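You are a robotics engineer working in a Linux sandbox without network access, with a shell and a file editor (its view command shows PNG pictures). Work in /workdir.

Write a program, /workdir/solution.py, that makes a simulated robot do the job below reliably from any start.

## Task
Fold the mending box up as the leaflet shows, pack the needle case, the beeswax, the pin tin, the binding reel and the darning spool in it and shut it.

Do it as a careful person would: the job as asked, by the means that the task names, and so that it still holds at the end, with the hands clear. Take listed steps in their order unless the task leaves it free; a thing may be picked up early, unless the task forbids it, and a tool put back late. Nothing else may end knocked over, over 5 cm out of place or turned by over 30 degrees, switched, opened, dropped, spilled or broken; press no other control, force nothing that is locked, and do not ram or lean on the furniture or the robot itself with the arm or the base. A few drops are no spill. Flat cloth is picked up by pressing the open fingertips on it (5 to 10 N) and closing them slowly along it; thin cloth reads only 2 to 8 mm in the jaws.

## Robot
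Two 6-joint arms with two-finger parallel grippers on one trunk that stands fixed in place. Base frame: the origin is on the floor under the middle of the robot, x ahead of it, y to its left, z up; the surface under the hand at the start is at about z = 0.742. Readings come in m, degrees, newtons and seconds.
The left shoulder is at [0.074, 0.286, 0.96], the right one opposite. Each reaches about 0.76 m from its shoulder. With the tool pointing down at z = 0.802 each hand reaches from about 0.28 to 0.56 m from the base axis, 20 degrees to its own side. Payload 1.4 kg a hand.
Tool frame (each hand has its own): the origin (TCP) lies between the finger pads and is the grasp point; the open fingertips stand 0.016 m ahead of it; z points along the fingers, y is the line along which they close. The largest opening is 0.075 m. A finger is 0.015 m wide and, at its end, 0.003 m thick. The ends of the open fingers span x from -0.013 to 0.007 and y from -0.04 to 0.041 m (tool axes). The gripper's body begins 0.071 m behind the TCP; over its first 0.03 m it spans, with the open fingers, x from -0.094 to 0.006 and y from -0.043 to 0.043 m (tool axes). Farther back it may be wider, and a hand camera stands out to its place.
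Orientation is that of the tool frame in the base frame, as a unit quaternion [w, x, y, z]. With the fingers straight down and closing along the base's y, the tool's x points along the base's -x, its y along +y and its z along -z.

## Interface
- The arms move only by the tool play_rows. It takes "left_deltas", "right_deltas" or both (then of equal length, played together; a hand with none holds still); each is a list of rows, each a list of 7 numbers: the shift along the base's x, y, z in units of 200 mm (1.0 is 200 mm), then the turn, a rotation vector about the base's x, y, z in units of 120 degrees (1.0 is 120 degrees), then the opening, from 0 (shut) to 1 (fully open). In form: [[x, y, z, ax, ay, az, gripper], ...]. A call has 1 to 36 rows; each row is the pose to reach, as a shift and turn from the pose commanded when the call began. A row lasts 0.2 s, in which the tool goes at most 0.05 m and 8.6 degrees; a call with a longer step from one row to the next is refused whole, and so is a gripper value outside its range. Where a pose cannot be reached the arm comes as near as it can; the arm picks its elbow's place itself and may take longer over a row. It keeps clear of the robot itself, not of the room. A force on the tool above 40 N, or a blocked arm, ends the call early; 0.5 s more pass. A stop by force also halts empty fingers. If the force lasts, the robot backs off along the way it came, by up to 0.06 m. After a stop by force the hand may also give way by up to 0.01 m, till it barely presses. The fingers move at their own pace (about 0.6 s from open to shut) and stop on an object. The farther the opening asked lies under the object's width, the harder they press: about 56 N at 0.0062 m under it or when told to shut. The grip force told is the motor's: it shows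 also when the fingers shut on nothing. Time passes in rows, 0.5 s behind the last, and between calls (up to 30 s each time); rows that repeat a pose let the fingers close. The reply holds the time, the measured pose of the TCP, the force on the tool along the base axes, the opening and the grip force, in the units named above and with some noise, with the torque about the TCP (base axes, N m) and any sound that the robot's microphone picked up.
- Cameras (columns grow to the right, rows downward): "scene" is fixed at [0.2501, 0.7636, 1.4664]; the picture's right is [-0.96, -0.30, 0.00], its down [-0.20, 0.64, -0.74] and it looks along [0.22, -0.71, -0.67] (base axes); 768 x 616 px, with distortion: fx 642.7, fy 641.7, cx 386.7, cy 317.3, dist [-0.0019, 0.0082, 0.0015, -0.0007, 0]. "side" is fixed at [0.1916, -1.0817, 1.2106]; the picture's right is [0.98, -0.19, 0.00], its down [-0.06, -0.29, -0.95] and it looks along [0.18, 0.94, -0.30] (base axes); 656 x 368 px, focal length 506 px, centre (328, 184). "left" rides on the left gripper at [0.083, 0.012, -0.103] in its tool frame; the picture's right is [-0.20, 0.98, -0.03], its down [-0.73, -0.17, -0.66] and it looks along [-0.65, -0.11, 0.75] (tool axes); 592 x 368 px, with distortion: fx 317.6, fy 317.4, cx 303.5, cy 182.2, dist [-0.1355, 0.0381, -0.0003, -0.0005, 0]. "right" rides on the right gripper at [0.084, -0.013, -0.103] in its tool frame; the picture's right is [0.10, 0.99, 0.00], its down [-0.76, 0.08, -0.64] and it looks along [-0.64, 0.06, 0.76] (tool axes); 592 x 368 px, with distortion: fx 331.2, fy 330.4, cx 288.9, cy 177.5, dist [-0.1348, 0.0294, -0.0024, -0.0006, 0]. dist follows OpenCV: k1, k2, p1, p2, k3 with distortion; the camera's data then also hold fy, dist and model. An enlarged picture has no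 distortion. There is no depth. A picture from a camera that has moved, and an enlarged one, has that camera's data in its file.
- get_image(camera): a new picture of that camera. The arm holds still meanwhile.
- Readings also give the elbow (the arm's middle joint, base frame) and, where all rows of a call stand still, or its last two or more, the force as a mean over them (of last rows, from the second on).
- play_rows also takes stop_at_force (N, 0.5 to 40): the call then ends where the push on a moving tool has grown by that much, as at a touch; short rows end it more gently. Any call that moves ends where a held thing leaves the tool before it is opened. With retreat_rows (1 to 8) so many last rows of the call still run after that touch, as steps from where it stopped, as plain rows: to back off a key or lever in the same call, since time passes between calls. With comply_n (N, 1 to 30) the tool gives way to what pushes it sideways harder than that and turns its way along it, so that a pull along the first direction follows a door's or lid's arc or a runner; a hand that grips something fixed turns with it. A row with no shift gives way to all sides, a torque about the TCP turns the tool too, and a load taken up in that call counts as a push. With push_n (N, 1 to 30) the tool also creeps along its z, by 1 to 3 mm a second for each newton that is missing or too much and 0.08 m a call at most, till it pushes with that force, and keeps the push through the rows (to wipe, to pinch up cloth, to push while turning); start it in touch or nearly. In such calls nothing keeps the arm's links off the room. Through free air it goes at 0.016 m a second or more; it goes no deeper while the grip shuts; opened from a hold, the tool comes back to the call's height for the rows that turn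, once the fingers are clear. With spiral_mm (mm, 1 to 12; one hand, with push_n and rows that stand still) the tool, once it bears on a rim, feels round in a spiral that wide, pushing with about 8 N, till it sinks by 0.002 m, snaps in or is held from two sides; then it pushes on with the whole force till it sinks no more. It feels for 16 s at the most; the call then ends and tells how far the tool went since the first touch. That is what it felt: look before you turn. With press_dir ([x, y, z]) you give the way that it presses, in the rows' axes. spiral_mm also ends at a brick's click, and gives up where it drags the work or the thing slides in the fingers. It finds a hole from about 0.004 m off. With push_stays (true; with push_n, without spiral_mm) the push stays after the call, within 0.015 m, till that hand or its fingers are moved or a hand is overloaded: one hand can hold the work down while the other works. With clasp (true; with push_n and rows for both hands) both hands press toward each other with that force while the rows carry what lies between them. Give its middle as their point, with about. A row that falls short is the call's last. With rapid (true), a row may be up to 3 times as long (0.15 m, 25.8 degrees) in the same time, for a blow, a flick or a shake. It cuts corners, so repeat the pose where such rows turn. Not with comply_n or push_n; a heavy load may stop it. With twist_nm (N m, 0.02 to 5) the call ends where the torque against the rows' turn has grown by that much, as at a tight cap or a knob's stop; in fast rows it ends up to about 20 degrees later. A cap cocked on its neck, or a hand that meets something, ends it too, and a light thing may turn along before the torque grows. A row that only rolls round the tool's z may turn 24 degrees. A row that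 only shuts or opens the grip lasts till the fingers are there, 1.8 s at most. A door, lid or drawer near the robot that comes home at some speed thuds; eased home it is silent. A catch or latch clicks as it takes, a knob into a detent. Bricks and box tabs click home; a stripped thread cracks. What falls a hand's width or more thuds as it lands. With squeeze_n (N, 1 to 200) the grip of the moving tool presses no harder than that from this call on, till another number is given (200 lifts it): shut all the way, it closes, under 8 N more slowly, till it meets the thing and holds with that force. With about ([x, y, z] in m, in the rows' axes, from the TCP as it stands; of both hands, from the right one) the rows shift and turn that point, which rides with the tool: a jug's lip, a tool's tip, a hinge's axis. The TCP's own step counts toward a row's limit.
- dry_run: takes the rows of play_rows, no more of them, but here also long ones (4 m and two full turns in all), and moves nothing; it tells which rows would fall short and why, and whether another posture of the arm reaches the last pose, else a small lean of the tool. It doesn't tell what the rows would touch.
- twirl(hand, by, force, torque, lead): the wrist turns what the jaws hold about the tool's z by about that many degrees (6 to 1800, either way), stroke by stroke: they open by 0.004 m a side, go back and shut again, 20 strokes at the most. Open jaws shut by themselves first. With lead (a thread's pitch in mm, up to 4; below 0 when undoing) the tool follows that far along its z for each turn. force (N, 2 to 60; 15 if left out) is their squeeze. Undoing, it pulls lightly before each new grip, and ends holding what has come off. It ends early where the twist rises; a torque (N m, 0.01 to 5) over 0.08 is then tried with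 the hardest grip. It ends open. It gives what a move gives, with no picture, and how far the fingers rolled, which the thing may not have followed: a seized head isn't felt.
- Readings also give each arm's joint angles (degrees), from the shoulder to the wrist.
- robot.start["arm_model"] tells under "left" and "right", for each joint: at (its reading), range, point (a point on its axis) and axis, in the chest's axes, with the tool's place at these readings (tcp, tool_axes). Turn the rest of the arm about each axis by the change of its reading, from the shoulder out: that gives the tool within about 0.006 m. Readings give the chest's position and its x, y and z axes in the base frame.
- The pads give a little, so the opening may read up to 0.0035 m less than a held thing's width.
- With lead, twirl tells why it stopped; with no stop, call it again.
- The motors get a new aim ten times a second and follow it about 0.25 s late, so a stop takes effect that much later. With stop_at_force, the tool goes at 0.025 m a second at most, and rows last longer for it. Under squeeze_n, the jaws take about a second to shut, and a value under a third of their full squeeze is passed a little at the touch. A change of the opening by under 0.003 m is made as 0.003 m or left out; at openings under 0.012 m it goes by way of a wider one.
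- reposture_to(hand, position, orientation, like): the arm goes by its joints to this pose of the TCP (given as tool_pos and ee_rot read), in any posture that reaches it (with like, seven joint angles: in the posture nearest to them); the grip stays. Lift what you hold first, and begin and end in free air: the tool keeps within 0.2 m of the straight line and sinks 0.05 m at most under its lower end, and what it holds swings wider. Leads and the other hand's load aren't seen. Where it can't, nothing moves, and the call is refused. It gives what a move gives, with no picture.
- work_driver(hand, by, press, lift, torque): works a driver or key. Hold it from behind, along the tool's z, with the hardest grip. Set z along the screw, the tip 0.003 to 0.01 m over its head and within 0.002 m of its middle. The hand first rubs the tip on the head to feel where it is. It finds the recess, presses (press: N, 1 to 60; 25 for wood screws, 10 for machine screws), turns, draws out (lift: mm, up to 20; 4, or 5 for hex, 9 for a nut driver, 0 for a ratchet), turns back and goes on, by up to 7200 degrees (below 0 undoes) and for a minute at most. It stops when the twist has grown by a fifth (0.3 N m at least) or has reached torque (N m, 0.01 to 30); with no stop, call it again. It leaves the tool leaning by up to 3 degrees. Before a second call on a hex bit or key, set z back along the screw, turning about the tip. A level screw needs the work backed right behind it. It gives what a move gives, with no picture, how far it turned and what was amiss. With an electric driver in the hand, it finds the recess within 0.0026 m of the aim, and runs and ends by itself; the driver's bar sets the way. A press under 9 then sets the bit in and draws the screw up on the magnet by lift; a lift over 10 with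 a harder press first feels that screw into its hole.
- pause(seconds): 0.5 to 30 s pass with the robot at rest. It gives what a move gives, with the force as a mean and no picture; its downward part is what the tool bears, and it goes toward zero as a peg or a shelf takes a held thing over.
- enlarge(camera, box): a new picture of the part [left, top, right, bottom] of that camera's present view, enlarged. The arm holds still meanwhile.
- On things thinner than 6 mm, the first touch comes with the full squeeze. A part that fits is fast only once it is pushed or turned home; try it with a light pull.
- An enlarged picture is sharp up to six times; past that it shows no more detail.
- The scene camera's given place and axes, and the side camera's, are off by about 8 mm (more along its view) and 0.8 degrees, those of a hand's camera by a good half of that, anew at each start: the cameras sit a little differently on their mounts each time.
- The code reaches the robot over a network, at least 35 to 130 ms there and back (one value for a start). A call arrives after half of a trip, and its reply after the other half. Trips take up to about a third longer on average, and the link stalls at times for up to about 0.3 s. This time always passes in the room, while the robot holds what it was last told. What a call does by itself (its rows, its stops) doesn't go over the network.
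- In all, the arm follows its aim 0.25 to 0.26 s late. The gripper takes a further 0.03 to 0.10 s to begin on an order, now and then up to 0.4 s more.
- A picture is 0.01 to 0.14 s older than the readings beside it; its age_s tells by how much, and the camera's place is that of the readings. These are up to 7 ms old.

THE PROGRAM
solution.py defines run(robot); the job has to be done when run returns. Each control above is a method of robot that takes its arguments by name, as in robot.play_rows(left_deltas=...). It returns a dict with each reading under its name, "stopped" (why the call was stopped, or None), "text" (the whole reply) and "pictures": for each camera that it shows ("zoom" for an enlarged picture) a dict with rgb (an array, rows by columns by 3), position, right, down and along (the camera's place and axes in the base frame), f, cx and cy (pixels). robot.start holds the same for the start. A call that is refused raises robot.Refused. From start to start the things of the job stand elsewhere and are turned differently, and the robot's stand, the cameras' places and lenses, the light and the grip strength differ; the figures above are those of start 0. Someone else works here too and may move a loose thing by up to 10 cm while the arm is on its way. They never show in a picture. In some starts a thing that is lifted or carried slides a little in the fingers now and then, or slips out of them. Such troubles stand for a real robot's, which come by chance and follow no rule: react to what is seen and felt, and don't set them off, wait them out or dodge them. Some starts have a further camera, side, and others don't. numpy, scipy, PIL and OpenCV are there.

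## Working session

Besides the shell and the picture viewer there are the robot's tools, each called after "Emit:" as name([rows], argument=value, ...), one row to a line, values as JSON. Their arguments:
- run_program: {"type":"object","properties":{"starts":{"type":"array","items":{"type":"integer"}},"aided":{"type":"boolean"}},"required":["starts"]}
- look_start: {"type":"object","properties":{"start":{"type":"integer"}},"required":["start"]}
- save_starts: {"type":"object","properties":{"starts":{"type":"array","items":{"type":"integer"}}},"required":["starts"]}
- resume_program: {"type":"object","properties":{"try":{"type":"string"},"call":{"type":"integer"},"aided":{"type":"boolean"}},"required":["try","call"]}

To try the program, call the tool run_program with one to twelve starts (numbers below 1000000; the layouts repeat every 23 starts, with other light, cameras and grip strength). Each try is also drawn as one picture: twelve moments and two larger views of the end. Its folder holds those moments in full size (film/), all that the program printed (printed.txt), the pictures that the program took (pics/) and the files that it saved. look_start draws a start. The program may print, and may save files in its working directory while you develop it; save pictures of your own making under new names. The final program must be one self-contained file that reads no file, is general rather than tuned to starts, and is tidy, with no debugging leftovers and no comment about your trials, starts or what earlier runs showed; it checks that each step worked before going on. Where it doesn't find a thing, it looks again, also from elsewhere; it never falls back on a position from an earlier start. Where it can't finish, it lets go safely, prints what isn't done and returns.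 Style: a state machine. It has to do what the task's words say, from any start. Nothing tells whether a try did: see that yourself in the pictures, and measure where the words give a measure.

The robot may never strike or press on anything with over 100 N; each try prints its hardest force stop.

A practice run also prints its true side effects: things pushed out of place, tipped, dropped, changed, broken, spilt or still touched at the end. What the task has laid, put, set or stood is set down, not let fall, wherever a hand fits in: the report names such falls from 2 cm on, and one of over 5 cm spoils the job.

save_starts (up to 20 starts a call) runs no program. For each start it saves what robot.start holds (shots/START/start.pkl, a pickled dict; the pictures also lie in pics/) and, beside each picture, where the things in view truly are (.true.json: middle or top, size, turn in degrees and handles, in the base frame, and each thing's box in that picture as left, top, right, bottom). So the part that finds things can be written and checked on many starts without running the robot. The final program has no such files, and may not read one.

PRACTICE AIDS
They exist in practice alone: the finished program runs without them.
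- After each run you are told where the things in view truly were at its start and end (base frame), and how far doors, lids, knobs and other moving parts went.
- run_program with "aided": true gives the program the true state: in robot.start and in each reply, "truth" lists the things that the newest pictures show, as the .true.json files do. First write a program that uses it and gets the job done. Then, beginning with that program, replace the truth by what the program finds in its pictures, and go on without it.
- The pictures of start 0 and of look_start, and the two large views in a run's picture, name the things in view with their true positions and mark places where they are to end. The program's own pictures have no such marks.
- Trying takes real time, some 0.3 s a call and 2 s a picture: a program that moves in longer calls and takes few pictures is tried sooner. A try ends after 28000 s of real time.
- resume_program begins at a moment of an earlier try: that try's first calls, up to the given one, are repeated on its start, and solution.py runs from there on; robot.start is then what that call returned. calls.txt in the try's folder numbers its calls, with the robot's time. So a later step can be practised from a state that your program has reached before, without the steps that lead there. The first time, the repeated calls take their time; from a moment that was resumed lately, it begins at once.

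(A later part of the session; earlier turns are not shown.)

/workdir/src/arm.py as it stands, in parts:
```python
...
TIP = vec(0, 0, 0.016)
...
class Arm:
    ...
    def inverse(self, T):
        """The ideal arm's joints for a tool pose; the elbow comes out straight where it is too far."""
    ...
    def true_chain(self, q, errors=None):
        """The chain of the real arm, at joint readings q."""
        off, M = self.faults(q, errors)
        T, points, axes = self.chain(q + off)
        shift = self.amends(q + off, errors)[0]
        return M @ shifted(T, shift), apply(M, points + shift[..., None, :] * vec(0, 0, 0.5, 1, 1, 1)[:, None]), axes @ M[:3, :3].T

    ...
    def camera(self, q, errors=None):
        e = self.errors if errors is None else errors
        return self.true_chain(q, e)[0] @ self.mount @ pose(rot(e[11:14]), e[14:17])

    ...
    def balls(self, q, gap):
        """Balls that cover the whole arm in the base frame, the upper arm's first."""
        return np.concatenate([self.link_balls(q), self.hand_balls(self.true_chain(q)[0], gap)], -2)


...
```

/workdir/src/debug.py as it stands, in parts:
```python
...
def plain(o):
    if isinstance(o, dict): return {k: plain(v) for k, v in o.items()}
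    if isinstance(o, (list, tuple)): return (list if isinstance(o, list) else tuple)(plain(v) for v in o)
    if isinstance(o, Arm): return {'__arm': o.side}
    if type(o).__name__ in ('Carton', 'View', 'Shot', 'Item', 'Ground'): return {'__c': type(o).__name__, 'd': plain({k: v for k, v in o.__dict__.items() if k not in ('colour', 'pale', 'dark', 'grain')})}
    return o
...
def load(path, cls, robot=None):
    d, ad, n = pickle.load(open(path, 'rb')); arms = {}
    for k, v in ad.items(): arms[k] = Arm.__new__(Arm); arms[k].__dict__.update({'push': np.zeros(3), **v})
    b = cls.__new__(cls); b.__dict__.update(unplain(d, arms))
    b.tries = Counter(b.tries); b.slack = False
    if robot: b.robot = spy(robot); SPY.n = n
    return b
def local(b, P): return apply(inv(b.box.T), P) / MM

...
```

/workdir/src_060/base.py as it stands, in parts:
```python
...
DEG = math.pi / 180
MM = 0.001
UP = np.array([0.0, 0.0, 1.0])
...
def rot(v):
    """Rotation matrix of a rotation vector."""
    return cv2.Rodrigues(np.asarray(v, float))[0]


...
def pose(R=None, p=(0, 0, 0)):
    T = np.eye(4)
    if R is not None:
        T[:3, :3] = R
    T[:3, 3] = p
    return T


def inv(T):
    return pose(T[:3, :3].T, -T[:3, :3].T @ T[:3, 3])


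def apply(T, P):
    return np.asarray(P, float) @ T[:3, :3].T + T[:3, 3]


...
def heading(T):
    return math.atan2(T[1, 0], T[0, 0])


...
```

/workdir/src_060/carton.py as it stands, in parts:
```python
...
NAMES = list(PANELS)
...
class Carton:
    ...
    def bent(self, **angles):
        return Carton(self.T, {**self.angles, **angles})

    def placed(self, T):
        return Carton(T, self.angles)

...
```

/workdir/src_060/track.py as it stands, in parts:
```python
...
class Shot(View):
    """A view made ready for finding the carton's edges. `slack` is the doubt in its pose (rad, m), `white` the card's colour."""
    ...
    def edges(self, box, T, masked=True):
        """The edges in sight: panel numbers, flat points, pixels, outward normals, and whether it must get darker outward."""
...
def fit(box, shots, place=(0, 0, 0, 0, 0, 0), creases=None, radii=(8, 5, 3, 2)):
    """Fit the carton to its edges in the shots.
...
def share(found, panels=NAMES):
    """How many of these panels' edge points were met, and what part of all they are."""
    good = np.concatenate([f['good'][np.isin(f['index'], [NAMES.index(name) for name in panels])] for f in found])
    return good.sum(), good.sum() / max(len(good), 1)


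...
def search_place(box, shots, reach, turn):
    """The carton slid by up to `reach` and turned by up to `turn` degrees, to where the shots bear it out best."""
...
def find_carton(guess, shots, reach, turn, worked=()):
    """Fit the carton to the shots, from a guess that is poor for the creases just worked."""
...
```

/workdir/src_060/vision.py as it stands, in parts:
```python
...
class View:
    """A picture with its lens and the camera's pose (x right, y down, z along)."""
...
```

View /tmp/m.png

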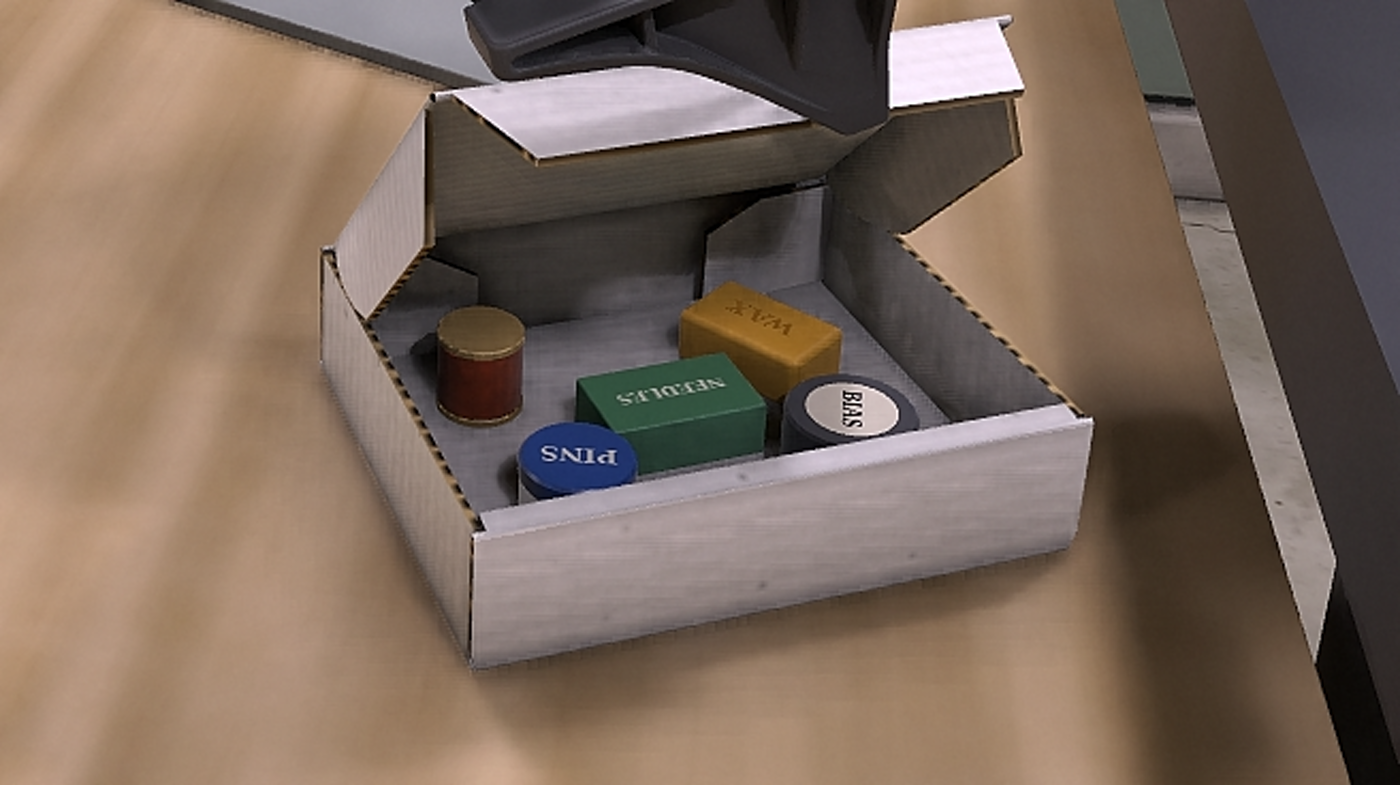

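```bash
cd /workdir && cat src/arm.py; cat dev.py py.sh
```

```text
# ---------------------------------------------------------------------------------------------
# The arms
# ---------------------------------------------------------------------------------------------

OPEN = 0.075
TIP = vec(0, 0, 0.016)
JOINTS = [0, 1, 3, 4, 5, 6]
LINKS, FINGERS, PADS = 16, 50, 36  # how many balls cover the arm's links, the fingers, and their front halves
FRICTION = vec(0.13, 0.22, 0.22, 0.15, 0.15, 0.18) * DEG
STIFFNESS = vec(80, 80, 80, 10, 10, 10)
MOST_LEAN = vec(10, 10, 10, 19, 22, 22) * DEG  # a joint that is sent much farther than it can go counts as blocked
GIVE = 0.45 * MM  # how far the fingertips yield to each newton without the readings showing it
# What calibration finds: joint zeros, mount tilt, mount shift, camera turn, camera shift, wrist give.
ERROR_USUAL = np.r_[vec(0, 0.9, 0, 0, 0, 0, 0, -0.9) * DEG, np.zeros(9), 0.5 * DEG]
ERROR_SPREAD = np.r_[vec(1.2, 1.2, 0.8, 3.5, 2.5, 3, 0.3, 0.4) * DEG, [0.01] * 3, [0.4 * DEG] * 3, [0.005] * 3, 0.15 * DEG]
LEVERS = np.array([(0, 0, 0.29, 0.24, 0, 0), (0.44, 0, 0, 0, -0.19, 0.03), np.zeros(6)])  # of the joints on a tool straight ahead


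def tip_at(R, tip):
    """Tool pose with the point between the fingertips at `tip`."""
    return pose(R, np.asarray(tip, float) - R @ TIP)


def slanted(out, angle):
    """Direction at this angle from the vertical toward `out`."""
    return out * np.sin(angle)[..., None] + UP * np.cos(angle)[..., None]


class Arm:
    """One arm: its joints, the errors of its readings, and what it was last told. Takes arrays of postures."""

    def __init__(self, side, start):
        model, chest = start['arm_model'][side], np.array(start['chest position'])
        at, p = np.array(model['at'])[JOINTS] * DEG, np.array(model['point'])[JOINTS] + chest
        self.side, self.mirror = side, -np.sign(model['axis'][0][2])
        self.low, self.high = (np.array(model['range'])[JOINTS] + (1.5, -1.5)).T * DEG
        self.low[[2, 4]], self.high[4] = (27 * DEG, 12 * DEG), 168 * DEG
        self.base, out = vec(*p[0, :2], p[1, 2]), level_axes(-self.mirror * at[0])[0]
        self.lengths = np.linalg.norm([p[1] - self.base, p[2] - p[1], p[3] - p[2], np.cross(p[4] - p[3], model['axis'][JOINTS[4]])], axis=1)
        self.crank = at[1] + at[2] - math.atan2((p[3] - p[2]) @ out, (p[3] - p[2])[2])
        self.hand = np.zeros(3)
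        self.hand = apply(inv(self.chain(at)[0]), model['tcp'] + chest)
        self.errors = ERROR_USUAL.copy()
        self.read(start)
        self.mount = inv(self.reading) @ View(start['pictures'][side]).T
        self.shape = self.hand_shape()
        self.gap = min(self.width, OPEN)
        self.restart()

    def read(self, reply):
        if self.side + '_tool_pos' in reply:
            w, x, y, z = reply[self.side + '_ee_rot']
            self.reading = pose(Rot.from_quat([x, y, z, w]).as_matrix(), reply[self.side + '_tool_pos'])
            self.q = self.inverse(self.reading)
            self.width = reply[self.side + '_grip_width']

    def restart(self):
        """Take the present reading as what was last commanded."""
        self.command, self.goal = self.reading.copy(), self.q.copy()
        self.slip, self.bias, self.push = np.zeros(6), np.zeros(3), np.zeros(3)

    def chain(self, q):
        """Tool pose, and a point and the axis of each joint, of the ideal arm."""
        q, m = np.moveaxis(q, -1, 0), self.mirror
        out, across = level_axes(-m * q[0])
        pitch = q[1] + q[2] + q[3]
        ahead, over = slanted(out, pitch), slanted(out, pitch - math.pi / 2)
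        links = [0 * out, out, slanted(out, q[1]), slanted(out, q[1] + q[2] - self.crank), ahead, 0 * out]
        points = self.base + np.cumsum(np.stack(links, -2) * np.r_[0, self.lengths, 0][:, None], -2)
        z = ahead * np.sin(q[4])[..., None] - m * across * np.cos(q[4])[..., None]
        x = m * np.cross(z, over) * np.sin(q[5])[..., None] - over * np.cos(q[5])[..., None]
        T = np.zeros(z.shape[:-1] + (4, 4)) + np.eye(4)
        T[..., :3, :3] = np.stack([x, np.cross(z, x), z], -1)
        T[..., :3, 3] = points[..., 5, :] + T[..., :3, :3] @ self.hand
        return T, points, np.stack([0 * out - m * UP, across, across, across, m * over, -m * z], -2)

    def inverse(self, T):
        """The ideal arm's joints for a tool pose; the elbow comes out straight where it is too far."""
        x, z, m = T[..., :3, 0], T[..., :3, 2], self.mirror
        wrist = T[..., :3, 3] - T[..., :3, :3] @ self.hand - self.base
        yaw = np.arctan2(wrist[..., 1], wrist[..., 0])
        out, across = level_axes(yaw)
        pitch = np.arctan2((z * out).sum(-1), z[..., 2]) % (2 * math.pi)
        over = slanted(out, pitch - math.pi / 2)
        shoulder, upper, fore, last = self.lengths
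        r, h = (wrist * out).sum(-1) - shoulder - last * np.sin(pitch), wrist[..., 2] - last * np.cos(pitch)
        elbow = np.arccos(np.clip((r * r + h * h - upper ** 2 - fore ** 2) / (2 * upper * fore), -1, 1))
        rise = np.arctan2(r, h) - np.arctan2(fore * np.sin(elbow), upper + fore * np.cos(elbow))
        return np.stack([-m * yaw, rise, elbow + self.crank, pitch - rise - elbow - self.crank,
                         np.arccos(np.clip(-m * (z * across).sum(-1), -1, 1)),
                         np.arctan2(m * (x * np.cross(z, over)).sum(-1), -(x * over).sum(-1))], -1)

    def faults(self, q, errors=None):
        """By how much the real joints differ from their readings, and the real mount from the ideal one."""
        e = self.errors if errors is None else errors
        pitch, load = q[..., 1:4].sum(-1), np.zeros(q.shape)
        load[..., 3], load[..., 4] = 1.3 * np.sin(pitch), -0.55 * np.cos(q[..., 4]) * np.cos(pitch)
        return (e[:6] + e[17] * load + 0.08 * DEG * np.tanh(load / 0.05),
                shifted(turn_about(self.base - 0.04 * UP, vec(e[6], e[7], 0), 1), e[8:11]))

    def amends(self, q, errors=None):
        """The shift by which the arm makes up for its joints' zero errors, and the part of it that is left as the elbow straightens."""
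        shift = LEVERS @ (self.errors if errors is None else errors)[:6] * (1, self.mirror, 1)
        rise, elbow = q[..., 1], q[..., 2] - self.crank
        needed = level_axes(-self.mirror * q[..., 0])[0] @ shift * (np.sin(rise) / self.lengths[2] + np.sin(rise + elbow) / self.lengths[1])
        part = np.clip(0.15 * np.sin(elbow - 0.075 * np.sign(needed)) / (np.abs(needed) + 1e-9), 0, 1)
        return shift * part[..., None], part

    def true_chain(self, q, errors=None):
        """The chain of the real arm, at joint readings q."""
        off, M = self.faults(q, errors)
        T, points, axes = self.chain(q + off)
        shift = self.amends(q + off, errors)[0]
        return M @ shifted(T, shift), apply(M, points + shift[..., None, :] * vec(0, 0, 0.5, 1, 1, 1)[:, None]), axes @ M[:3, :3].T

    def reach(self, T):
        """The joint readings at which the real tool has this pose."""
        T = inv(self.faults(self.q)[1]) @ T
        q = self.inverse(T)
        for _ in range(3):
            q = self.inverse(shifted(T, -self.amends(q)[0]))
        return q - self.faults(q - self.faults(q)[0])[0]

    def spare(self, q):
        """How far the joints are from their limits."""
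        return np.minimum(q - self.low, self.high - q).min(-1)

    def camera(self, q, errors=None):
        e = self.errors if errors is None else errors
        return self.true_chain(q, e)[0] @ self.mount @ pose(rot(e[11:14]), e[14:17])

    @property
    def T(self):
        return self.true_chain(self.q)[0]

    @property
    def aim(self):
        return self.true_chain(self.goal)[0]

    @property
    def tip(self):
        return apply(self.T, TIP)

    def lean(self, q, push):
        """How far each joint must be sent beyond q for the fingertips to push with this force."""
        T, points, axes = self.chain(q)
        tip = T[..., :3, :3] @ TIP + T[..., :3, 3]
        return (np.cross(axes, tip[..., None, :] - points) * push[..., None, :]).sum(-1) / STIFFNESS

    def hand_shape(self):
        """Balls that cover the shut hand: x, y, z and radius in the tool frame, and which way each goes as it opens."""
        balls = []
        for back, radius, across in ((2, 2, (4, 0, -5)), (8, 2.5, (4, -3, -10)), (16, 3, (3, -6, -15)), (25, 4, (2, -9, -20)),
                                     (36, 6, (0, -13, -26)), (49, 9, (-3, -18, -33)), (63, 12, (-6, -25, -44)),
                                     (79, 14, (-8, -32, -56, -80))):
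            balls += [(x, m * radius, 16 - back, radius, m) for x in across for m in (1, -1)]
        balls += [(x, y, -82, 13, 0) for x in (-6, -31, -57, -82) for y in (-31, 0, 31)]
        balls += [(-44, 0, z, 31, 0) for z in (-112, -140, -168)] + [(-80, 0, -103, 14, 0)]
        lens = self.mount[:3, 3] / MM - 12 * self.mount[:3, 2]
        balls += [(*(lens + t * (vec(-16, 0, -122) - lens)), 18 if t == 0 else 8, 0) for t in np.arange(0, 1, 0.17)]
        return np.array(balls) * (MM, MM, MM, MM, 0.5)

    def hand_balls(self, T, gap):
        local = self.shape[:, :3] + np.multiply.outer(gap, self.shape[:, 4:] * (0, 1, 0))
        P = local @ np.swapaxes(T[..., :3, :3], -1, -2) + T[..., None, :3, 3]
        return np.concatenate([P, 0 * P[..., :1] + self.shape[:, 3:4]], -1)

    def link_balls(self, q):
        _, p, axes = self.true_chain(q)
        p, axes = np.moveaxis(p, -2, 0), np.moveaxis(axes, -2, 0)
        bulge = 0.05 * np.cross(p[3] - p[2], axes[2]) / self.lengths[2]
        links = [(p[j] + t * (p[j + 1] - p[j]), 0.048) for j in (1, 2) for t in np.linspace(0, 1, 6)]
        links += [(p[2] + t * (p[3] - p[2]) + (1 - t) * bulge, 0.04) for t in (0.25, 0.5)]
        links += [(p[4] + 0.06 * self.mirror * axes[4], 0.038), ((p[3] + p[4]) / 2 + 0.02 * self.mirror * axes[4], 0.04)]
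        return np.stack([np.concatenate([P, 0 * P[..., :1] + radius], -1) for P, radius in links], -2)

    def balls(self, q, gap):
        """Balls that cover the whole arm in the base frame, the upper arm's first."""
        return np.concatenate([self.link_balls(q), self.hand_balls(self.true_chain(q)[0], gap)], -2)


class Rig:
    """Moves one or both arms along paths of joint readings."""

    def __init__(self, robot):
        self.robot = robot
        self.left, self.right = self.arms = [Arm(side, robot.start) for side in ('left', 'right')]
        self.clicks = 0
        self.slack = False  # whether the last call ended with the arms' push taken off
        self.source = None  # while an item is held: the arm, and the way by which it was picked up

    def other(self, arm):
        return self.right if arm is self.left else self.left

    def take(self, reply):
        for arm in self.arms:
            arm.read(reply)
        self.clicks += sum(line.count('click') for line in reply['text'].splitlines() if 'heard' in line)
        return reply

    def play(self, tracks, speed=0.15, spin=35, **options):
        """tracks: for each arm equally many (joint readings, opening, push); speed in m/s, spin in degrees/s."""
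        keys = {arm: np.array([np.r_[key] for key in [(arm.goal, arm.gap, arm.push)] + track]) for arm, track in tracks.items()}
        spans = []
        for arm, K in keys.items():
            P = [arm.chain(k[:6])[0] for k in K]
            halfway = [arm.chain(k[:6])[0] for k in (K[1:] + K[:-1]) / 2]
            steps = 2.1 * np.array([np.maximum(apart(a, m), apart(m, b)) for a, m, b in zip(P, halfway, P[1:])])
            change = np.abs(np.diff(K, axis=0))
            spans += [steps[:, 0] / speed, steps[:, 1] / DEG / spin, change[:, :6].max(1) / DEG / 45,
                      change[:, 6] / min(0.1, 2 * speed), change[:, 7:].max(1) / 12]
        clock = np.r_[0, np.cumsum(np.max(spans, 0) + 1e-6)]
        times = np.linspace(0, clock[-1], int(clock[-1] / 0.2) + 2)[1:]
        for part in np.array_split(times, (len(times) + 33) // 34):
            self.send({arm: np.array([np.interp(part, clock, k) for k in K.T]).T for arm, K in keys.items()}, options)

    def send(self, steps, options, tries=3):
        """Play the steps. Card that parts from a finger ends the call and slackens both arms, which is no reason not to go on."""
        count = len(next(iter(steps.values())))
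        if self.slack:
            steps = {arm: steps.get(arm, np.r_[arm.goal, arm.gap, arm.push][None]) for arm in self.arms}
            steps = {arm: np.pad(S, ((0, count + 2 - len(S)), (0, 0)), 'edge') for arm, S in steps.items()}
        sent, self.slack = {arm: self.rows(arm, S) for arm, S in steps.items()}, False
        deltas = {arm.side + '_deltas': [row for row, _ in rows] for arm, rows in sent.items()}
        reply = self.take(self.robot.play_rows(**deltas, **options))
        short = dict(re.findall(r'(left|right) hand out of reach\D*(\d+)', reply['text']))
        parted = re.search(r'row (\d+).*held thing', reply['stopped'] or '')
        if parted and not self.source:
            self.slack, done = True, int(parted[1])
            for arm in self.arms:
                arm.command = arm.reading.copy()
            if tries > 1:
                self.send({arm: S[min(done, count - 1):count] for arm, S in steps.items()}, options, tries - (done >= count))
        elif reply['stopped']:
            for arm in self.arms:
                arm.restart()
            raise Stuck('the move was cut short: %s' % reply['stopped'])
        elif short:
            last = min(map(int, short.values())) - 1
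            for arm, S in steps.items():
                arm.command, arm.goal, arm.gap, arm.push = sent[arm][last][1], S[last, :6], S[last, 6], S[last, 7:]
                if arm.side in short:
                    arm.restart()
            raise Stuck('the %s hand fell short' % min(short))

    @staticmethod
    def rows(arm, steps):
        """Rows for play_rows and their poses, leading each joint by the angle that friction and the push hold it back."""
        rows, first = [], arm.command
        for step in steps:
            arm.slip = np.clip(arm.slip + (step[:6] - arm.goal) / (0.2 * DEG), -1, 1)
            arm.goal, arm.gap, arm.push = step[:6], step[6], step[7:]
            lean = arm.lean(arm.goal, arm.push)
            T = shifted(arm.chain(arm.goal + arm.slip * FRICTION + lean / max(1, np.abs(lean / MOST_LEAN).max()))[0], arm.bias)
            far, turn = apart(arm.command, T)
            arm.command = T = blend(arm.command, T, 1 / max(1, far / 0.049, turn / DEG / 8.5))
            row = np.r_[(T[:3, 3] - first[:3, 3]) / 0.2, rotvec(T[:3, :3] @ first[:3, :3].T) / DEG / 120, np.clip(arm.gap / OPEN, 0, 1)]
            rows.append((row.tolist(), T))
        return rows

    def trace(self, paths):
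        """Joint tracks for straight moves through (tool pose, opening, push) stations."""
        paths = {arm: [(arm.aim, arm.gap, arm.push)] + list(path) for arm, path in paths.items()}
        tracks = {arm: [(arm.goal,)] for arm in paths}
        for i in range(1, len(next(iter(paths.values())))):
            far, turn = np.max([apart(path[i - 1][0], path[i][0]) for path in paths.values()], 0)
            count = int(max(far / 0.012, turn / DEG / 5)) + 1
            for arm, path in paths.items():
                (A, a, f), (B, b, g) = path[i - 1], path[i]
                for t in np.arange(1, count + 1) / count:
                    q = arm.reach(blend(A, B, t))
                    if arm.spare(q) < 0:
                        raise Stuck('the %s hand cannot reach' % arm.side)
                    tracks[arm].append((q, a + t * (b - a), f + t * (g - f)))
        return {arm: track[1:] for arm, track in tracks.items()}

    def follow(self, paths, speed=0.1, **options):
        self.play(self.trace(paths), speed, **options)

    def move(self, arm, *poses, gap=None, push=np.zeros(3), speed=0.1, **options):
        self.follow({arm: [(T, arm.gap if gap is None else gap, push) for T in poses or [arm.aim]]}, speed, **options)

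    def settle(self, *arms, within=0.7 * MM, free=None):
        """Nudge the hands until they stand where they were sent. `free` gives the directions in which a hand in touch can move."""
        axes = {arm: np.array((free or {}).get(arm, np.eye(3))) for arm in arms}
        for gain in (0.8, 0.7, 0.6, 0.6):
            off = {arm: axes[arm] @ (apply(arm.aim, TIP) - arm.tip) @ axes[arm] for arm in arms}
            off = {arm: d for arm, d in off.items() if np.linalg.norm(d) > within}
            if not off:
                return
            for arm, d in off.items():
                arm.bias = np.clip(arm.bias + gain * d, -0.015, 0.015)
            self.play({arm: [(arm.goal, arm.gap, arm.push)] for arm in off})
import pickle,sys,glob,time,os
MODS='base carton vision track things arm bench watch ways plan hands job debug'.split()
for m in MODS: exec(compile(open(f'/workdir/src/{m}.py').read(),f'/workdir/src/{m}.py','exec'))
np.set_printoptions(linewidth=200,suppress=True,precision=3)
#!/bin/bash
cd /workdir; cat > /workdir/_t.py; python3 /workdir/_t.py "$@"
```

```bash
cd /workdir && cat src/vision.py src/carton.py | head -200; cat runs/060_start272/pics/1000_left.json
```

```text
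# ---------------------------------------------------------------------------------------------
# Pictures, and fitting the carton's model to the edges in them
# ---------------------------------------------------------------------------------------------


class View:
    """A picture with its lens and the camera's pose (x right, y down, z along)."""

    def __init__(self, pic):
        self.rgb = np.asarray(pic['rgb'])
        self.h, self.w = self.rgb.shape[:2]
        axes = np.column_stack([pic['right'], pic['down'], pic['along']])
        self.T = pose(Rot.from_matrix(axes).as_matrix(), pic['position'])
        self.f = vec(pic['f'], pic.get('fy', pic['f']))
        self.c = vec(pic['cx'], pic['cy']) - 0.5
        self.dist = np.array(pic.get('dist', np.zeros(5)), float)

    def project(self, P, T=None):
        """Pixels of points; nan for those outside the lens's field."""
        T = self.T if T is None else T
        Q = (np.asarray(P, float) - T[:3, 3]) @ T[:3, :3]
        z = np.where(Q[..., 2] > 0.01, Q[..., 2], np.nan)
        x, y = Q[..., 0] / z, Q[..., 1] / z
        k1, k2, p1, p2, k3 = self.dist
        r = x * x + y * y
        g = np.where(r < 2.5, 1 + r * (k1 + r * (k2 + r * k3)), np.nan)
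        u = x * g + 2 * p1 * x * y + p2 * (r + 2 * x * x)
        v = y * g + p1 * (r + 2 * y * y) + 2 * p2 * x * y
        return np.stack([u, v], -1) * self.f + self.c

    def rays(self, U):
        K = np.array([[self.f[0], 0, self.c[0]], [0, self.f[1], self.c[1]], [0, 0, 1]])
        xy = cv2.undistortPoints(np.asarray(U, float).reshape(-1, 1, 2), K, self.dist).reshape(-1, 2)
        return np.c_[xy, np.ones(len(xy))] @ self.T[:3, :3].T

    def inside(self, U, margin=3):
        return (U[..., 0] > margin) & (U[..., 0] < self.w - 1 - margin) & (U[..., 1] > margin) & (U[..., 1] < self.h - 1 - margin)


def sample(image, U):
    """Bilinear values of an image at pixels of any shape; 0 outside."""
    flat = np.nan_to_num(U.reshape(-1, 2), nan=-9).astype(np.float32)
    n = len(flat)
    flat = np.vstack([flat, np.zeros((1024 - n % 1024, 2), np.float32)]).reshape(-1, 1024, 2)
    out = cv2.remap(image, flat, None, cv2.INTER_LINEAR)
    return out.reshape((-1,) + image.shape[2:])[:n].reshape(U.shape[:-1] + image.shape[2:])


# ---------------------------------------------------------------------------------------------
# The carton: rigid panels on creases. Flat coordinates in mm: x to the right, y toward the lid.
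# ---------------------------------------------------------------------------------------------

THICK = 3 * MM
HALF_W, HALF_D = 91.5, 76.55
PANELS = {}


def add_panel(name, parent, hinge, away, outline, creases):
    """`creases` numbers the sides of the outline that are folds rather than cuts."""
    PANELS[name] = dict(parent=parent, hinge=vec(*hinge, 0) * MM, axis=np.cross(vec(*away, 0), UP),
                        outline=np.array(outline, float) * MM, creases=creases)


def add_pair(name, parent, hinge, away, outline, creases):
    for side, m in (('L', vec(-1, 1)), ('R', vec(1, 1))):
        add_panel(name + side, parent if parent in PANELS else parent + side, hinge * m, away * m, outline * m, creases)


def mirrored(*half):
    return list(half) + [(-x, y) for x, y in reversed(half)]


add_panel('floor', None, (0, 0), (0, 1), mirrored((91.5, -76.55), (91.5, 76.55)), (0, 1, 2, 3))
add_pair('side', 'floor', (91.5, 0), (1, 0), [(91.5, -73.2), (134.9, -73.2), (134.9, 73.2), (91.5, 73.2)], (0, 2, 3))
add_pair('ear', 'side', (114, -73.2), (0, -1), [(94.8, -73.2), (94.8, -130), (123, -130), (133, -109.8), (133, -73.2)], (4,))
add_pair('rear', 'side', (114, 73.2), (0, 1), [(133, 73.2), (133, 103.5), (123, 124), (95, 124), (95, 73.2)], (4,))
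add_panel('front', 'floor', (0, -76.55), (0, -1), mirrored((93.1, -119.8), (93.1, -76.55)), (1, 3))
add_panel('top', 'front', (0, -119.8), (0, -1), mirrored((89.3, -126.5), (89.3, -119.8)), (1, 3))
add_panel('inner', 'top', (0, -126.5), (0, -1),
          mirrored((32.7, -168.4), (35.2, -171.4), (65.6, -171.4), (68.1, -168.4), (85.8, -168.4), (89.3, -126.5)), (5,))
add_panel('back', 'floor', (0, 76.55), (0, 1), mirrored((91.9, 76.55), (91.9, 119.7)), (1, 3))
add_panel('lid', 'back', (0, 119.7), (0, 1), mirrored((88.4, 119.7), (88.4, 263.2)), (0, 1, 2, 3))
add_pair('wing', 'lid', (87, 191), (1, 0), [(88.4, 126.3), (95.3, 128.3), (101.1, 132.3), (108.2, 140), (115.4, 150.9),
                                            (122.3, 164.9), (122.3, 243), (88.4, 256.2)], (7,))
add_panel('flap', 'lid', (0, 263.2), (0, 1), mirrored((82.8, 263.2), (70.6, 298.4)), (3,))
SLOT = np.array([(32.2, -72.9), (32.2, -68.4), (68.6, -68.4), (68.6, -72.9)]) * MM
NAMES = list(PANELS)
SIDES, EARS, WINGS = ('sideL', 'sideR'), ('rearL', 'rearR', 'earL', 'earR'), ('wingL', 'wingR')
LOCKED = dict(top=81.5, inner=97.5, sideL=88.6, sideR=88.6, earL=89.5, earR=89.5, rearL=88.5, rearR=88.5)
PARENT = np.array([NAMES.index(panel['parent'] or 'floor') for panel in PANELS.values()])


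def edge_points(spacing=4 * MM):
    """Points along the cut edges and the hinges, their outward normals, their panel's number, and which are on a cut."""
    found = []
    loops = [(i, p['outline'], p['creases'], 1) for i, p in enumerate(PANELS.values())]
    for index, outline, creases, outward in loops + [(0, SLOT * (m, 1), (), -1) for m in (1, -1)]:
        sense = outward * np.sign(cv2.contourArea(outline.astype(np.float32), True))
        for k, (a, b) in enumerate(zip(outline, np.roll(outline, -1, 0))):
            length = np.linalg.norm(b - a)
            t = (b - a) / length
            out = sense * vec(t[1], -t[0], 0)
            hinge = index > 0 and out @ np.cross(PANELS[NAMES[index]]['axis'], UP) > 0.99
            if (hinge or k not in creases) and length > 6 * MM:
                found += [[*(a + s * t), 0, *out, index, k not in creases]
                          for s in np.linspace(2.5 * MM, length - 2.5 * MM, int(length / spacing))]
    found = np.array(found)
    return found[:, :3], found[:, 3:6], found[:, 6].astype(int), found[:, 7] > 0


EDGE_AT, EDGE_OUT, EDGE_OF, IS_CUT = edge_points()


def within(polygon, P):
    a, b = polygon, np.roll(polygon, -1, 0)
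    x, y = P[:, :1], P[:, 1:2]
    spans = (a[:, 1] > y) != (b[:, 1] > y)
    return (spans & (x < a[:, 0] + (y - a[:, 1]) * (b[:, 0] - a[:, 0]) / (b[:, 1] - a[:, 1] + 1e-12))).sum(1) % 2 == 1


class Carton:
    """The pose of the floor's middle, and each crease's angle in degrees."""

    def __init__(self, T, angles=None):
        self.T = T
        self.angles = dict.fromkeys(NAMES[1:], 0.0)
        self.angles.update(angles or {})
        frames = {'floor': T}
        for name in NAMES[1:]:
            p = PANELS[name]
            frames[name] = frames[p['parent']] @ turn_about(p['hinge'], p['axis'], self.angles[name] * DEG)
        self.frame = frames
        self.stack = np.array(list(frames.values()))
        self.locked = bool(self['front'] > 70)  # without its tabs in the floor, the front wall springs open
        self.held = {name: angle for name, angle in LOCKED.items() if self.locked and (self['back'] > 20 or not name.startswith('rear'))}
        self.loose = [name for name in NAMES[1:] if name not in self.held]

    def __getitem__(self, name):
        return self.angles[name]

    def bent(self, **angles):
        return Carton(self.T, {**self.angles, **angles})

    def placed(self, T):
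        return Carton(T, self.angles)

    def at(self, x, y, z=0.0, panel='floor'):
        return apply(self.frame[panel], vec(x, y, z) * MM)

    def along(self, x, y, z=0.0, panel='floor'):
        return self.frame[panel][:3, :3] @ vec(x, y, z)

    def carry(self, index, flat):
        """Where flat points on the numbered panels are."""
        F = self.stack[index]
        return np.einsum('nij,nj->ni', F[:, :3, :3], flat) + F[:, :3, 3]

    def outline(self):
        return self.carry(EDGE_OF, EDGE_AT)

    def hides(self, eye, P, own):
        """Which points lie behind another panel than their own."""
        hidden = np.zeros(len(P), bool)
        for i, panel in enumerate(PANELS.values()):
            back = inv(self.stack[i])
            e, Q = apply(back, eye), apply(back, P)
            face = np.sign(e[2]) * THICK / 2
            k = np.where(((Q[:, 2] - face) * np.sign(e[2]) < -0.6 * MM) & (own != i))[0]
            if len(k):
                for level in (face, np.clip(Q[k, 2], -THICK / 2, THICK / 2)):
                    hidden[k] |= within(panel['outline'], Q[k] + (e - Q[k]) * ((level - Q[k, 2]) / (e[2] - Q[k, 2]))[:, None])
        return hidden


def box_distance(P, low, high):
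    return np.linalg.norm(np.maximum(np.maximum(np.subtract(low, P), P - high), 0), axis=-1)


def ball_gap(A, B):
    """The least room between each set of balls in A and the one set B."""
    return ((cdist(A.reshape(-1, 4)[:, :3], B[:, :3]) - B[:, 3]).min(1).reshape(A.shape[:-1]) - A[..., 3]).min(-1)


def panel_gaps(frames, balls):
    """The room between each ball and each panel, as [..., ball, panel]."""
    gaps = []
    for i, panel in enumerate(PANELS.values()):
        F = frames[..., i, :3, :]
        local = (balls[..., :3] - F[..., None, :, 3]) @ F[..., :3]
        gaps.append(box_distance(local, [*panel['outline'].min(0), -THICK / 2], [*panel['outline'].max(0), THICK / 2]) - balls[..., 3])
    return np.stack(gaps, -1)
{"position": [0.2411, 0.2163, 1.035], "right": [-0.4288, 0.8791, -0.2084], "down": [0.7567, 0.4754, 0.4487], "along": [0.4935, 0.0347, -0.869], "f": 392.8, "cx": 296.4, "cy": 180.0, "fy": 393.0, "dist": [-0.1713, 0.0269, -0.0, -0.0007, 0], "model": "radial", "age_s": 0.031}
```

```bash
cd /workdir && cat > t18.py <<'EOF'
from dev import *
import json
b=load('runs/061_start272/ck_shut_lid.pkl',Job)
D='runs/060_start272/pics/'
def pic(n):
    p=glob.glob(D+'%03d_*.png'%n)[0]; d=json.load(open(p[:-3]+'json')); d['rgb']=cv2.imread(p)[...,::-1].copy(); return d,p.split('_')[-1][:-4]
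def armq(n):
    d,k=pic(n); a=getattr(b,k); return a.inverse(View(d).T@inv(a.mount))
def shot(n,balls):
    d,k=pic(n)
    if k=='zoom':
        c=min(b.fixed,key=lambda c:np.linalg.norm(b.fixed[c].T[:3,3]-d['position']))
        return Shot(d,b.fixed[c].T,balls,(0.05*DEG,MM),b.white[c])
    a=getattr(b,k); return Shot(d,a.camera(armq(n)),balls,(0.25*DEG,MM),b.white[k])
def show(r,t): print(t,r.box.T[:2,3],round(heading(r.box.T)/DEG,1),share(r.found),{k:round(v) for k,v in r.box.angles.items() if k in('back','lid','flap','wingL','wingR','sideL','sideR')})
none=np.zeros((0,4))
g=b.box.placed(pose(rot(UP*-140*DEG),(0.38,0.2,b.box.T[2,3])))
sh=[shot(961,none),shot(962,none)]
r=find_carton(search_place(g,sh,.1,30),sh,.032,12); show(r,'survey'); box=r.box
ql=armq(996); qr=armq(975)
B=b.left.balls(ql,.02)
sh=[shot(n,B) for n in (994,995,996)]
r=find_carton(box.bent(back=90,lid=58),sh,.016,6,['lid']); show(r,'lowered'); box=box.bent(back=90,lid=58).placed(r.box.T)
ql=armq(1000); B=b.left.balls(ql,.045)
sh=[shot(n,B) for n in (998,999,1000)]
r=fit(box,sh,(0,0,0.02,0.003,0.003,0),dict.fromkeys(NAMES[1:],0.5),(6,4,3,2)); show(r,'glance')
r=find_carton(box,sh,.016,6,['lid']); show(r,'free')
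b.box=r.box
T=b.left.true_chain(ql)[0]; print(local(b,apply(T,TIP)), (inv(b.box.T)@T)[:3,:3])
T=b.right.true_chain(qr)[0]; print(local(b,apply(T,TIP)), (inv(b.box.T)@T)[:3,:3], qr/DEG, ql/DEG)
pickle.dump(plain(dict(box=r.box)),open('/tmp/b272.pkl','wb'))
EOF
python3 t18.py; ls runs/060_start272/film; sed -n 936,970p runs/060_start272/calls.txt | tr '\n' ';'; head -30 runs/063_start272/log.txt | cut -c1-260
```

```text
survey [0.34 0.16] -151.9 (np.int64(705), np.float64(0.7807308970099668)) {'sideL': 89, 'sideR': 89, 'back': 31, 'lid': 1, 'wingL': 87, 'wingR': 89, 'flap': 52}
lowered [0.339 0.173] -151.0 (np.int64(228), np.float64(0.5743073047858942)) {'sideL': 89, 'sideR': 89, 'back': 90, 'lid': 45, 'wingL': 83, 'wingR': 88, 'flap': 51}
glance [0.336 0.171] -151.0 (np.int64(352), np.float64(0.6186291739894552)) {'sideL': 90, 'sideR': 89, 'back': 91, 'lid': 58, 'wingL': 87, 'wingR': 89, 'flap': 52}
free [0.336 0.17 ] -151.0 (np.int64(328), np.float64(0.574430823117338)) {'sideL': 89, 'sideR': 89, 'back': 91, 'lid': 58, 'wingL': 86, 'wingR': 90, 'flap': 50}
[  3.242 -63.922 158.085] [[ 0.967  0.001  0.253]
 [-0.026 -0.994  0.104]
 [ 0.252 -0.107 -0.962]]
[  0.714 283.13  106.688] [[ 0.865 -0.465 -0.188]
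 [-0.495 -0.734 -0.464]
 [ 0.077  0.495 -0.866]] [14.558 48.519 66.919 57.46  57.827 22.07 ] [  3.94   12.036 109.125  66.546  78.049  31.262]
00_0s.png
01_36s.png
02_100s.png
03_155s.png
04_243s.png
05_396s.png
06_628s.png
07_781s.png
08_966s.png
09_1194s.png
10_1551s.png
11_1886s.png
936 1623.2 s enlarge;937 1623.3 s get_image;938 1624.6 s play_rows;939 1625.4 s play_rows;940 1626.2 s play_rows;941 1627.9 s play_rows;942 1631.0 s play_rows;943 1631.8 s play_rows;944 1632.6 s play_rows;945 1633.5 s play_rows;946 1634.3 s play_rows;947 1635.5 s play_rows;948 1636.8 s play_rows;949 1637.6 s play_rows;950 1638.5 s play_rows;951 1639.3 s play_rows;952 1640.4 s play_rows;953 1641.2 s play_rows;954 1642.0 s play_rows;955 1642.9 s play_rows;956 1643.9 s play_rows;957 1644.7 s play_rows;958 1645.5 s play_rows;959 1646.5 s play_rows;960 1647.4 s play_rows;961 1648.6 s play_rows;962 1649.4 s play_rows;963 1650.3 s play_rows;964 1651.8 s play_rows;965 1653.4 s play_rows;966 1654.4 s play_rows;967 1656.0 s play_rows;968 1657.5 s play_rows;969 1666.1 s pause;970 1667.9 s play_rows;[949 1659s] now | TRUE [0.322, 0.197, 0.747] -151.0 0 back=56.5 earL=89.6 front=89.4 inner=98.6 lid=23.2 rearL=89.7 rearR=90.1 sideL=91.6 sideR=89.2 top=80.3
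[949 1659s] left [array([ -4.18, -46.67,  23.24]), array([-3.48,  3.14, 20.2 ])]
[949 1659s] right [array([ -4.34, 106.3 ,  33.51]), array([ -4.34, 106.3 ,  33.51])]
[954 1671s] SAVED left
[955 1673s]    astray left [10.36  1.45] [0. 0. 0.]
[962 1681s]   survey (0.322 0.196 -150) back=54 lid=14 475 0.68 back ERR 2.2mm 0.3 flap+30
[966 1689s]   survey (0.322 0.198 -150) back=49 lid=22 580 0.65 ERR 1.5mm 0.3 flap+37
[971 1704s]   survey (0.322 0.198 -150) back=49 lid=22 672 0.60 ERR 1.6mm 0.3 lid-4 flap+36 back-18
[974 1749s]   survey (0.322 0.197 -150) back=49 lid=22 792 0.66 back ERR 1.3mm 0.3 
[976 1758s]   survey (0.322 0.197 -150) back=49 lid=22 843 0.62 back ERR 19.2mm 12.3 lid+5 back+18 wingR+11
[976 1758s] after {'sideL': 88.6, 'sideR': 88.6, 'earL': 89.5, 'earR': 89.5, 'rearL': 88.5, 'rearR': 88.5, 'front': np.float64(89.41101615071565), 'top': 81.5, 'inner': 97.5, 'back': np.float64(48.59329336509316), 'lid': np.float64(22.31310238958458), 'wingL':
[976 1758s] SAVED sprung
[976 1758s] place [   0.32    0.2  -150.23] -0.8 0.0 0.06
[976 1758s] STUCK fold the wings and the flap there is no room for the hands
[976 1758s] SAVED stuck976
[981 1796s]   survey (0.313 0.179 -162) back=34 lid=19 flap=55 600 0.80 ERR 1.1mm 0.1 
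[981 1796s] place [   0.32    0.18 -162.45] -0.8 0.0 0.07
[981 1796s] STUCK fold the wings and the flap there is no room for the hands
[981 1796s] SAVED stuck981
[983 1796s]   survey (0.313 0.179 -162) back=34 lid=19 flap=55 596 0.79 ERR 1.1mm 0.1 
[983 1796s] place [   0.32    0.18 -162.42] -0.8 0.0 0.07
[983 1796s] STUCK fold the wings and the flap there is no room for the hands
[983 1796s] SAVED stuck983
[985 1796s]   survey (0.313 0.179 -162) back=35 lid=18 flap=55 599 0.79 ERR 1.1mm 0.1 
[985 1796s] place [   0.32    0.18 -162.42] -0.8 0.0 0.07
[985 1796s] STUCK fold the wings and the flap there is no room for the hands
[985 1796s] SAVED stuck985
[987 1796s]   survey (0.313 0.179 -162) back=34 lid=18 flap=55 600 0.80 ERR 1.1mm 0.1 
[987 1796s] place [   0.32    0.18 -162.42] -0.8 0.0 0.07
[987 1796s] STUCK fold the wings and the flap there is no room for the hands
```

```bash
cd /workdir && cat >> t18.py <<'EOF'
def draw(box,shots,path='/tmp/m.png'):
    I=[]
    for s in shots:
        k=1000/s.w; im=cv2.resize(s.rgb[...,::-1].copy(),None,fx=k,fy=k)
        idx,flat,U,n,_=s.edges(box,s.T)
        for u in U: cv2.circle(im,(int((u[0]+.5)*k),int((u[1]+.5)*k)),2,(0,0,255),-1)
        I.append(im)
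    cv2.imwrite(path,np.vstack(I))
draw(r.box,sh[1:])
for back in (80,85,90,95,100):
  for lid in (40,46,52,58,64):
    g=search_place(box.bent(back=back,lid=lid),sh,.04,8)
    r2=fit(g,sh,(0.02,0.02,0.03,0.004,0.004,0.002),dict(back=8,lid=8,flap=5,wingL=3,wingR=3),(7,4,3,2)); show(r2,'%d %d'%(back,lid)); 
EOF
python3 t18.py
```

```text
survey [0.34 0.16] -151.9 (np.int64(705), np.float64(0.7807308970099668)) {'sideL': 89, 'sideR': 89, 'back': 31, 'lid': 1, 'wingL': 87, 'wingR': 89, 'flap': 52}
lowered [0.339 0.173] -151.0 (np.int64(228), np.float64(0.5743073047858942)) {'sideL': 89, 'sideR': 89, 'back': 90, 'lid': 45, 'wingL': 83, 'wingR': 88, 'flap': 51}
glance [0.336 0.171] -151.0 (np.int64(352), np.float64(0.6186291739894552)) {'sideL': 90, 'sideR': 89, 'back': 91, 'lid': 58, 'wingL': 87, 'wingR': 89, 'flap': 52}
free [0.336 0.17 ] -151.0 (np.int64(328), np.float64(0.574430823117338)) {'sideL': 89, 'sideR': 89, 'back': 91, 'lid': 58, 'wingL': 86, 'wingR': 90, 'flap': 50}
[  3.242 -63.922 158.085] [[ 0.967  0.001  0.253]
 [-0.026 -0.994  0.104]
 [ 0.252 -0.107 -0.962]]
[  0.714 283.13  106.688] [[ 0.865 -0.465 -0.188]
 [-0.495 -0.734 -0.464]
 [ 0.077  0.495 -0.866]] [14.558 48.519 66.919 57.46  57.827 22.07 ] [  3.94   12.036 109.125  66.546  78.049  31.262]
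80 40 [0.336 0.17 ] -150.9 (np.int64(320), np.float64(0.5405405405405406)) {'sideL': 89, 'sideR': 89, 'back': 88, 'lid': 30, 'wingL': 92, 'wingR': 88, 'flap': 59}
80 46 [0.335 0.17 ] -150.9 (np.int64(334), np.float64(0.5430894308943089)) {'sideL': 89, 'sideR': 89, 'back': 89, 'lid': 36, 'wingL': 88, 'wingR': 93, 'flap': 56}
80 52 [0.336 0.171] -151.1 (np.int64(370), np.float64(0.5657492354740061)) {'sideL': 89, 'sideR': 89, 'back': 90, 'lid': 43, 'wingL': 81, 'wingR': 86, 'flap': 44}
80 58 [0.336 0.171] -151.0 (np.int64(405), np.float64(0.6377952755905512)) {'sideL': 89, 'sideR': 89, 'back': 89, 'lid': 45, 'wingL': 81, 'wingR': 86, 'flap': 61}
80 64 [0.336 0.17 ] -150.9 (np.int64(351), np.float64(0.5634028892455859)) {'sideL': 89, 'sideR': 89, 'back': 87, 'lid': 55, 'wingL': 85, 'wingR': 90, 'flap': 58}
85 40 [0.336 0.17 ] -150.9 (np.int64(340), np.float64(0.5564648117839607)) {'sideL': 89, 'sideR': 89, 'back': 89, 'lid': 36, 'wingL': 88, 'wingR': 92, 'flap': 57}
85 46 [0.336 0.171] -151.1 (np.int64(385), np.float64(0.5859969558599696)) {'sideL': 89, 'sideR': 89, 'back': 89, 'lid': 45, 'wingL': 81, 'wingR': 86, 'flap': 40}
85 52 [0.337 0.171] -151.0 (np.int64(416), np.float64(0.6520376175548589)) {'sideL': 89, 'sideR': 89, 'back': 90, 'lid': 44, 'wingL': 81, 'wingR': 87, 'flap': 57}
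85 58 [0.337 0.171] -151.0 (np.int64(347), np.float64(0.566068515497553)) {'sideL': 89, 'sideR': 89, 'back': 90, 'lid': 52, 'wingL': 87, 'wingR': 91, 'flap': 54}
85 64 [0.337 0.17 ] -151.0 (np.int64(340), np.float64(0.5944055944055944)) {'sideL': 89, 'sideR': 89, 'back': 90, 'lid': 59, 'wingL': 87, 'wingR': 89, 'flap': 52}
90 40 [0.336 0.171] -151.1 (np.int64(387), np.float64(0.591743119266055)) {'sideL': 89, 'sideR': 89, 'back': 89, 'lid': 45, 'wingL': 81, 'wingR': 85, 'flap': 39}
90 46 [0.337 0.171] -151.1 (np.int64(439), np.float64(0.6880877742946708)) {'sideL': 89, 'sideR': 89, 'back': 90, 'lid': 44, 'wingL': 81, 'wingR': 86, 'flap': 53}
90 52 [0.336 0.17 ] -151.0 (np.int64(350), np.float64(0.5804311774461028)) {'sideL': 89, 'sideR': 89, 'back': 91, 'lid': 52, 'wingL': 86, 'wingR': 90, 'flap': 50}
90 58 [0.336 0.17 ] -151.0 (np.int64(297), np.float64(0.5520446096654275)) {'sideL': 89, 'sideR': 89, 'back': 90, 'lid': 58, 'wingL': 86, 'wingR': 90, 'flap': 51}
90 64 [0.336 0.171] -150.9 (np.int64(284), np.float64(0.5634920634920635)) {'sideL': 89, 'sideR': 89, 'back': 89, 'lid': 65, 'wingL': 87, 'wingR': 89, 'flap': 45}
95 40 [0.337 0.171] -151.1 (np.int64(440), np.float64(0.6896551724137931)) {'sideL': 89, 'sideR': 89, 'back': 90, 'lid': 44, 'wingL': 81, 'wingR': 86, 'flap': 53}
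95 46 [0.337 0.17 ] -151.0 (np.int64(358), np.float64(0.5840130505709625)) {'sideL': 89, 'sideR': 89, 'back': 92, 'lid': 50, 'wingL': 83, 'wingR': 92, 'flap': 49}
95 52 [0.336 0.17 ] -150.9 (np.int64(304), np.float64(0.5650557620817844)) {'sideL': 89, 'sideR': 89, 'back': 90, 'lid': 58, 'wingL': 86, 'wingR': 91, 'flap': 51}
95 58 [0.336 0.171] -151.0 (np.int64(282), np.float64(0.5662650602409639)) {'sideL': 89, 'sideR': 89, 'back': 90, 'lid': 64, 'wingL': 87, 'wingR': 89, 'flap': 46}
95 64 [0.336 0.17 ] -150.9 (np.int64(282), np.float64(0.5755102040816327)) {'sideL': 89, 'sideR': 89, 'back': 90, 'lid': 69, 'wingL': 89, 'wingR': 89, 'flap': 49}
100 40 [0.337 0.17 ] -151.0 (np.int64(338), np.float64(0.5029761904761905)) {'sideL': 89, 'sideR': 89, 'back': 104, 'lid': 36, 'wingL': 86, 'wingR': 92, 'flap': 48}
100 46 [0.336 0.172] -151.0 (np.int64(262), np.float64(0.4962121212121212)) {'sideL': 89, 'sideR': 89, 'back': 93, 'lid': 55, 'wingL': 86, 'wingR': 89, 'flap': 45}
100 52 [0.336 0.17 ] -151.0 (np.int64(269), np.float64(0.49722735674676527)) {'sideL': 89, 'sideR': 89, 'back': 101, 'lid': 50, 'wingL': 87, 'wingR': 89, 'flap': 58}
100 58 [0.336 0.172] -151.0 (np.int64(240), np.float64(0.4669260700389105)) {'sideL': 89, 'sideR': 89, 'back': 97, 'lid': 64, 'wingL': 83, 'wingR': 89, 'flap': 46}
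100 64 [0.336 0.171] -151.0 (np.int64(238), np.float64(0.4808080808080808)) {'sideL': 89, 'sideR': 89, 'back': 98, 'lid': 68, 'wingL': 85, 'wingR': 89, 'flap': 45}
```

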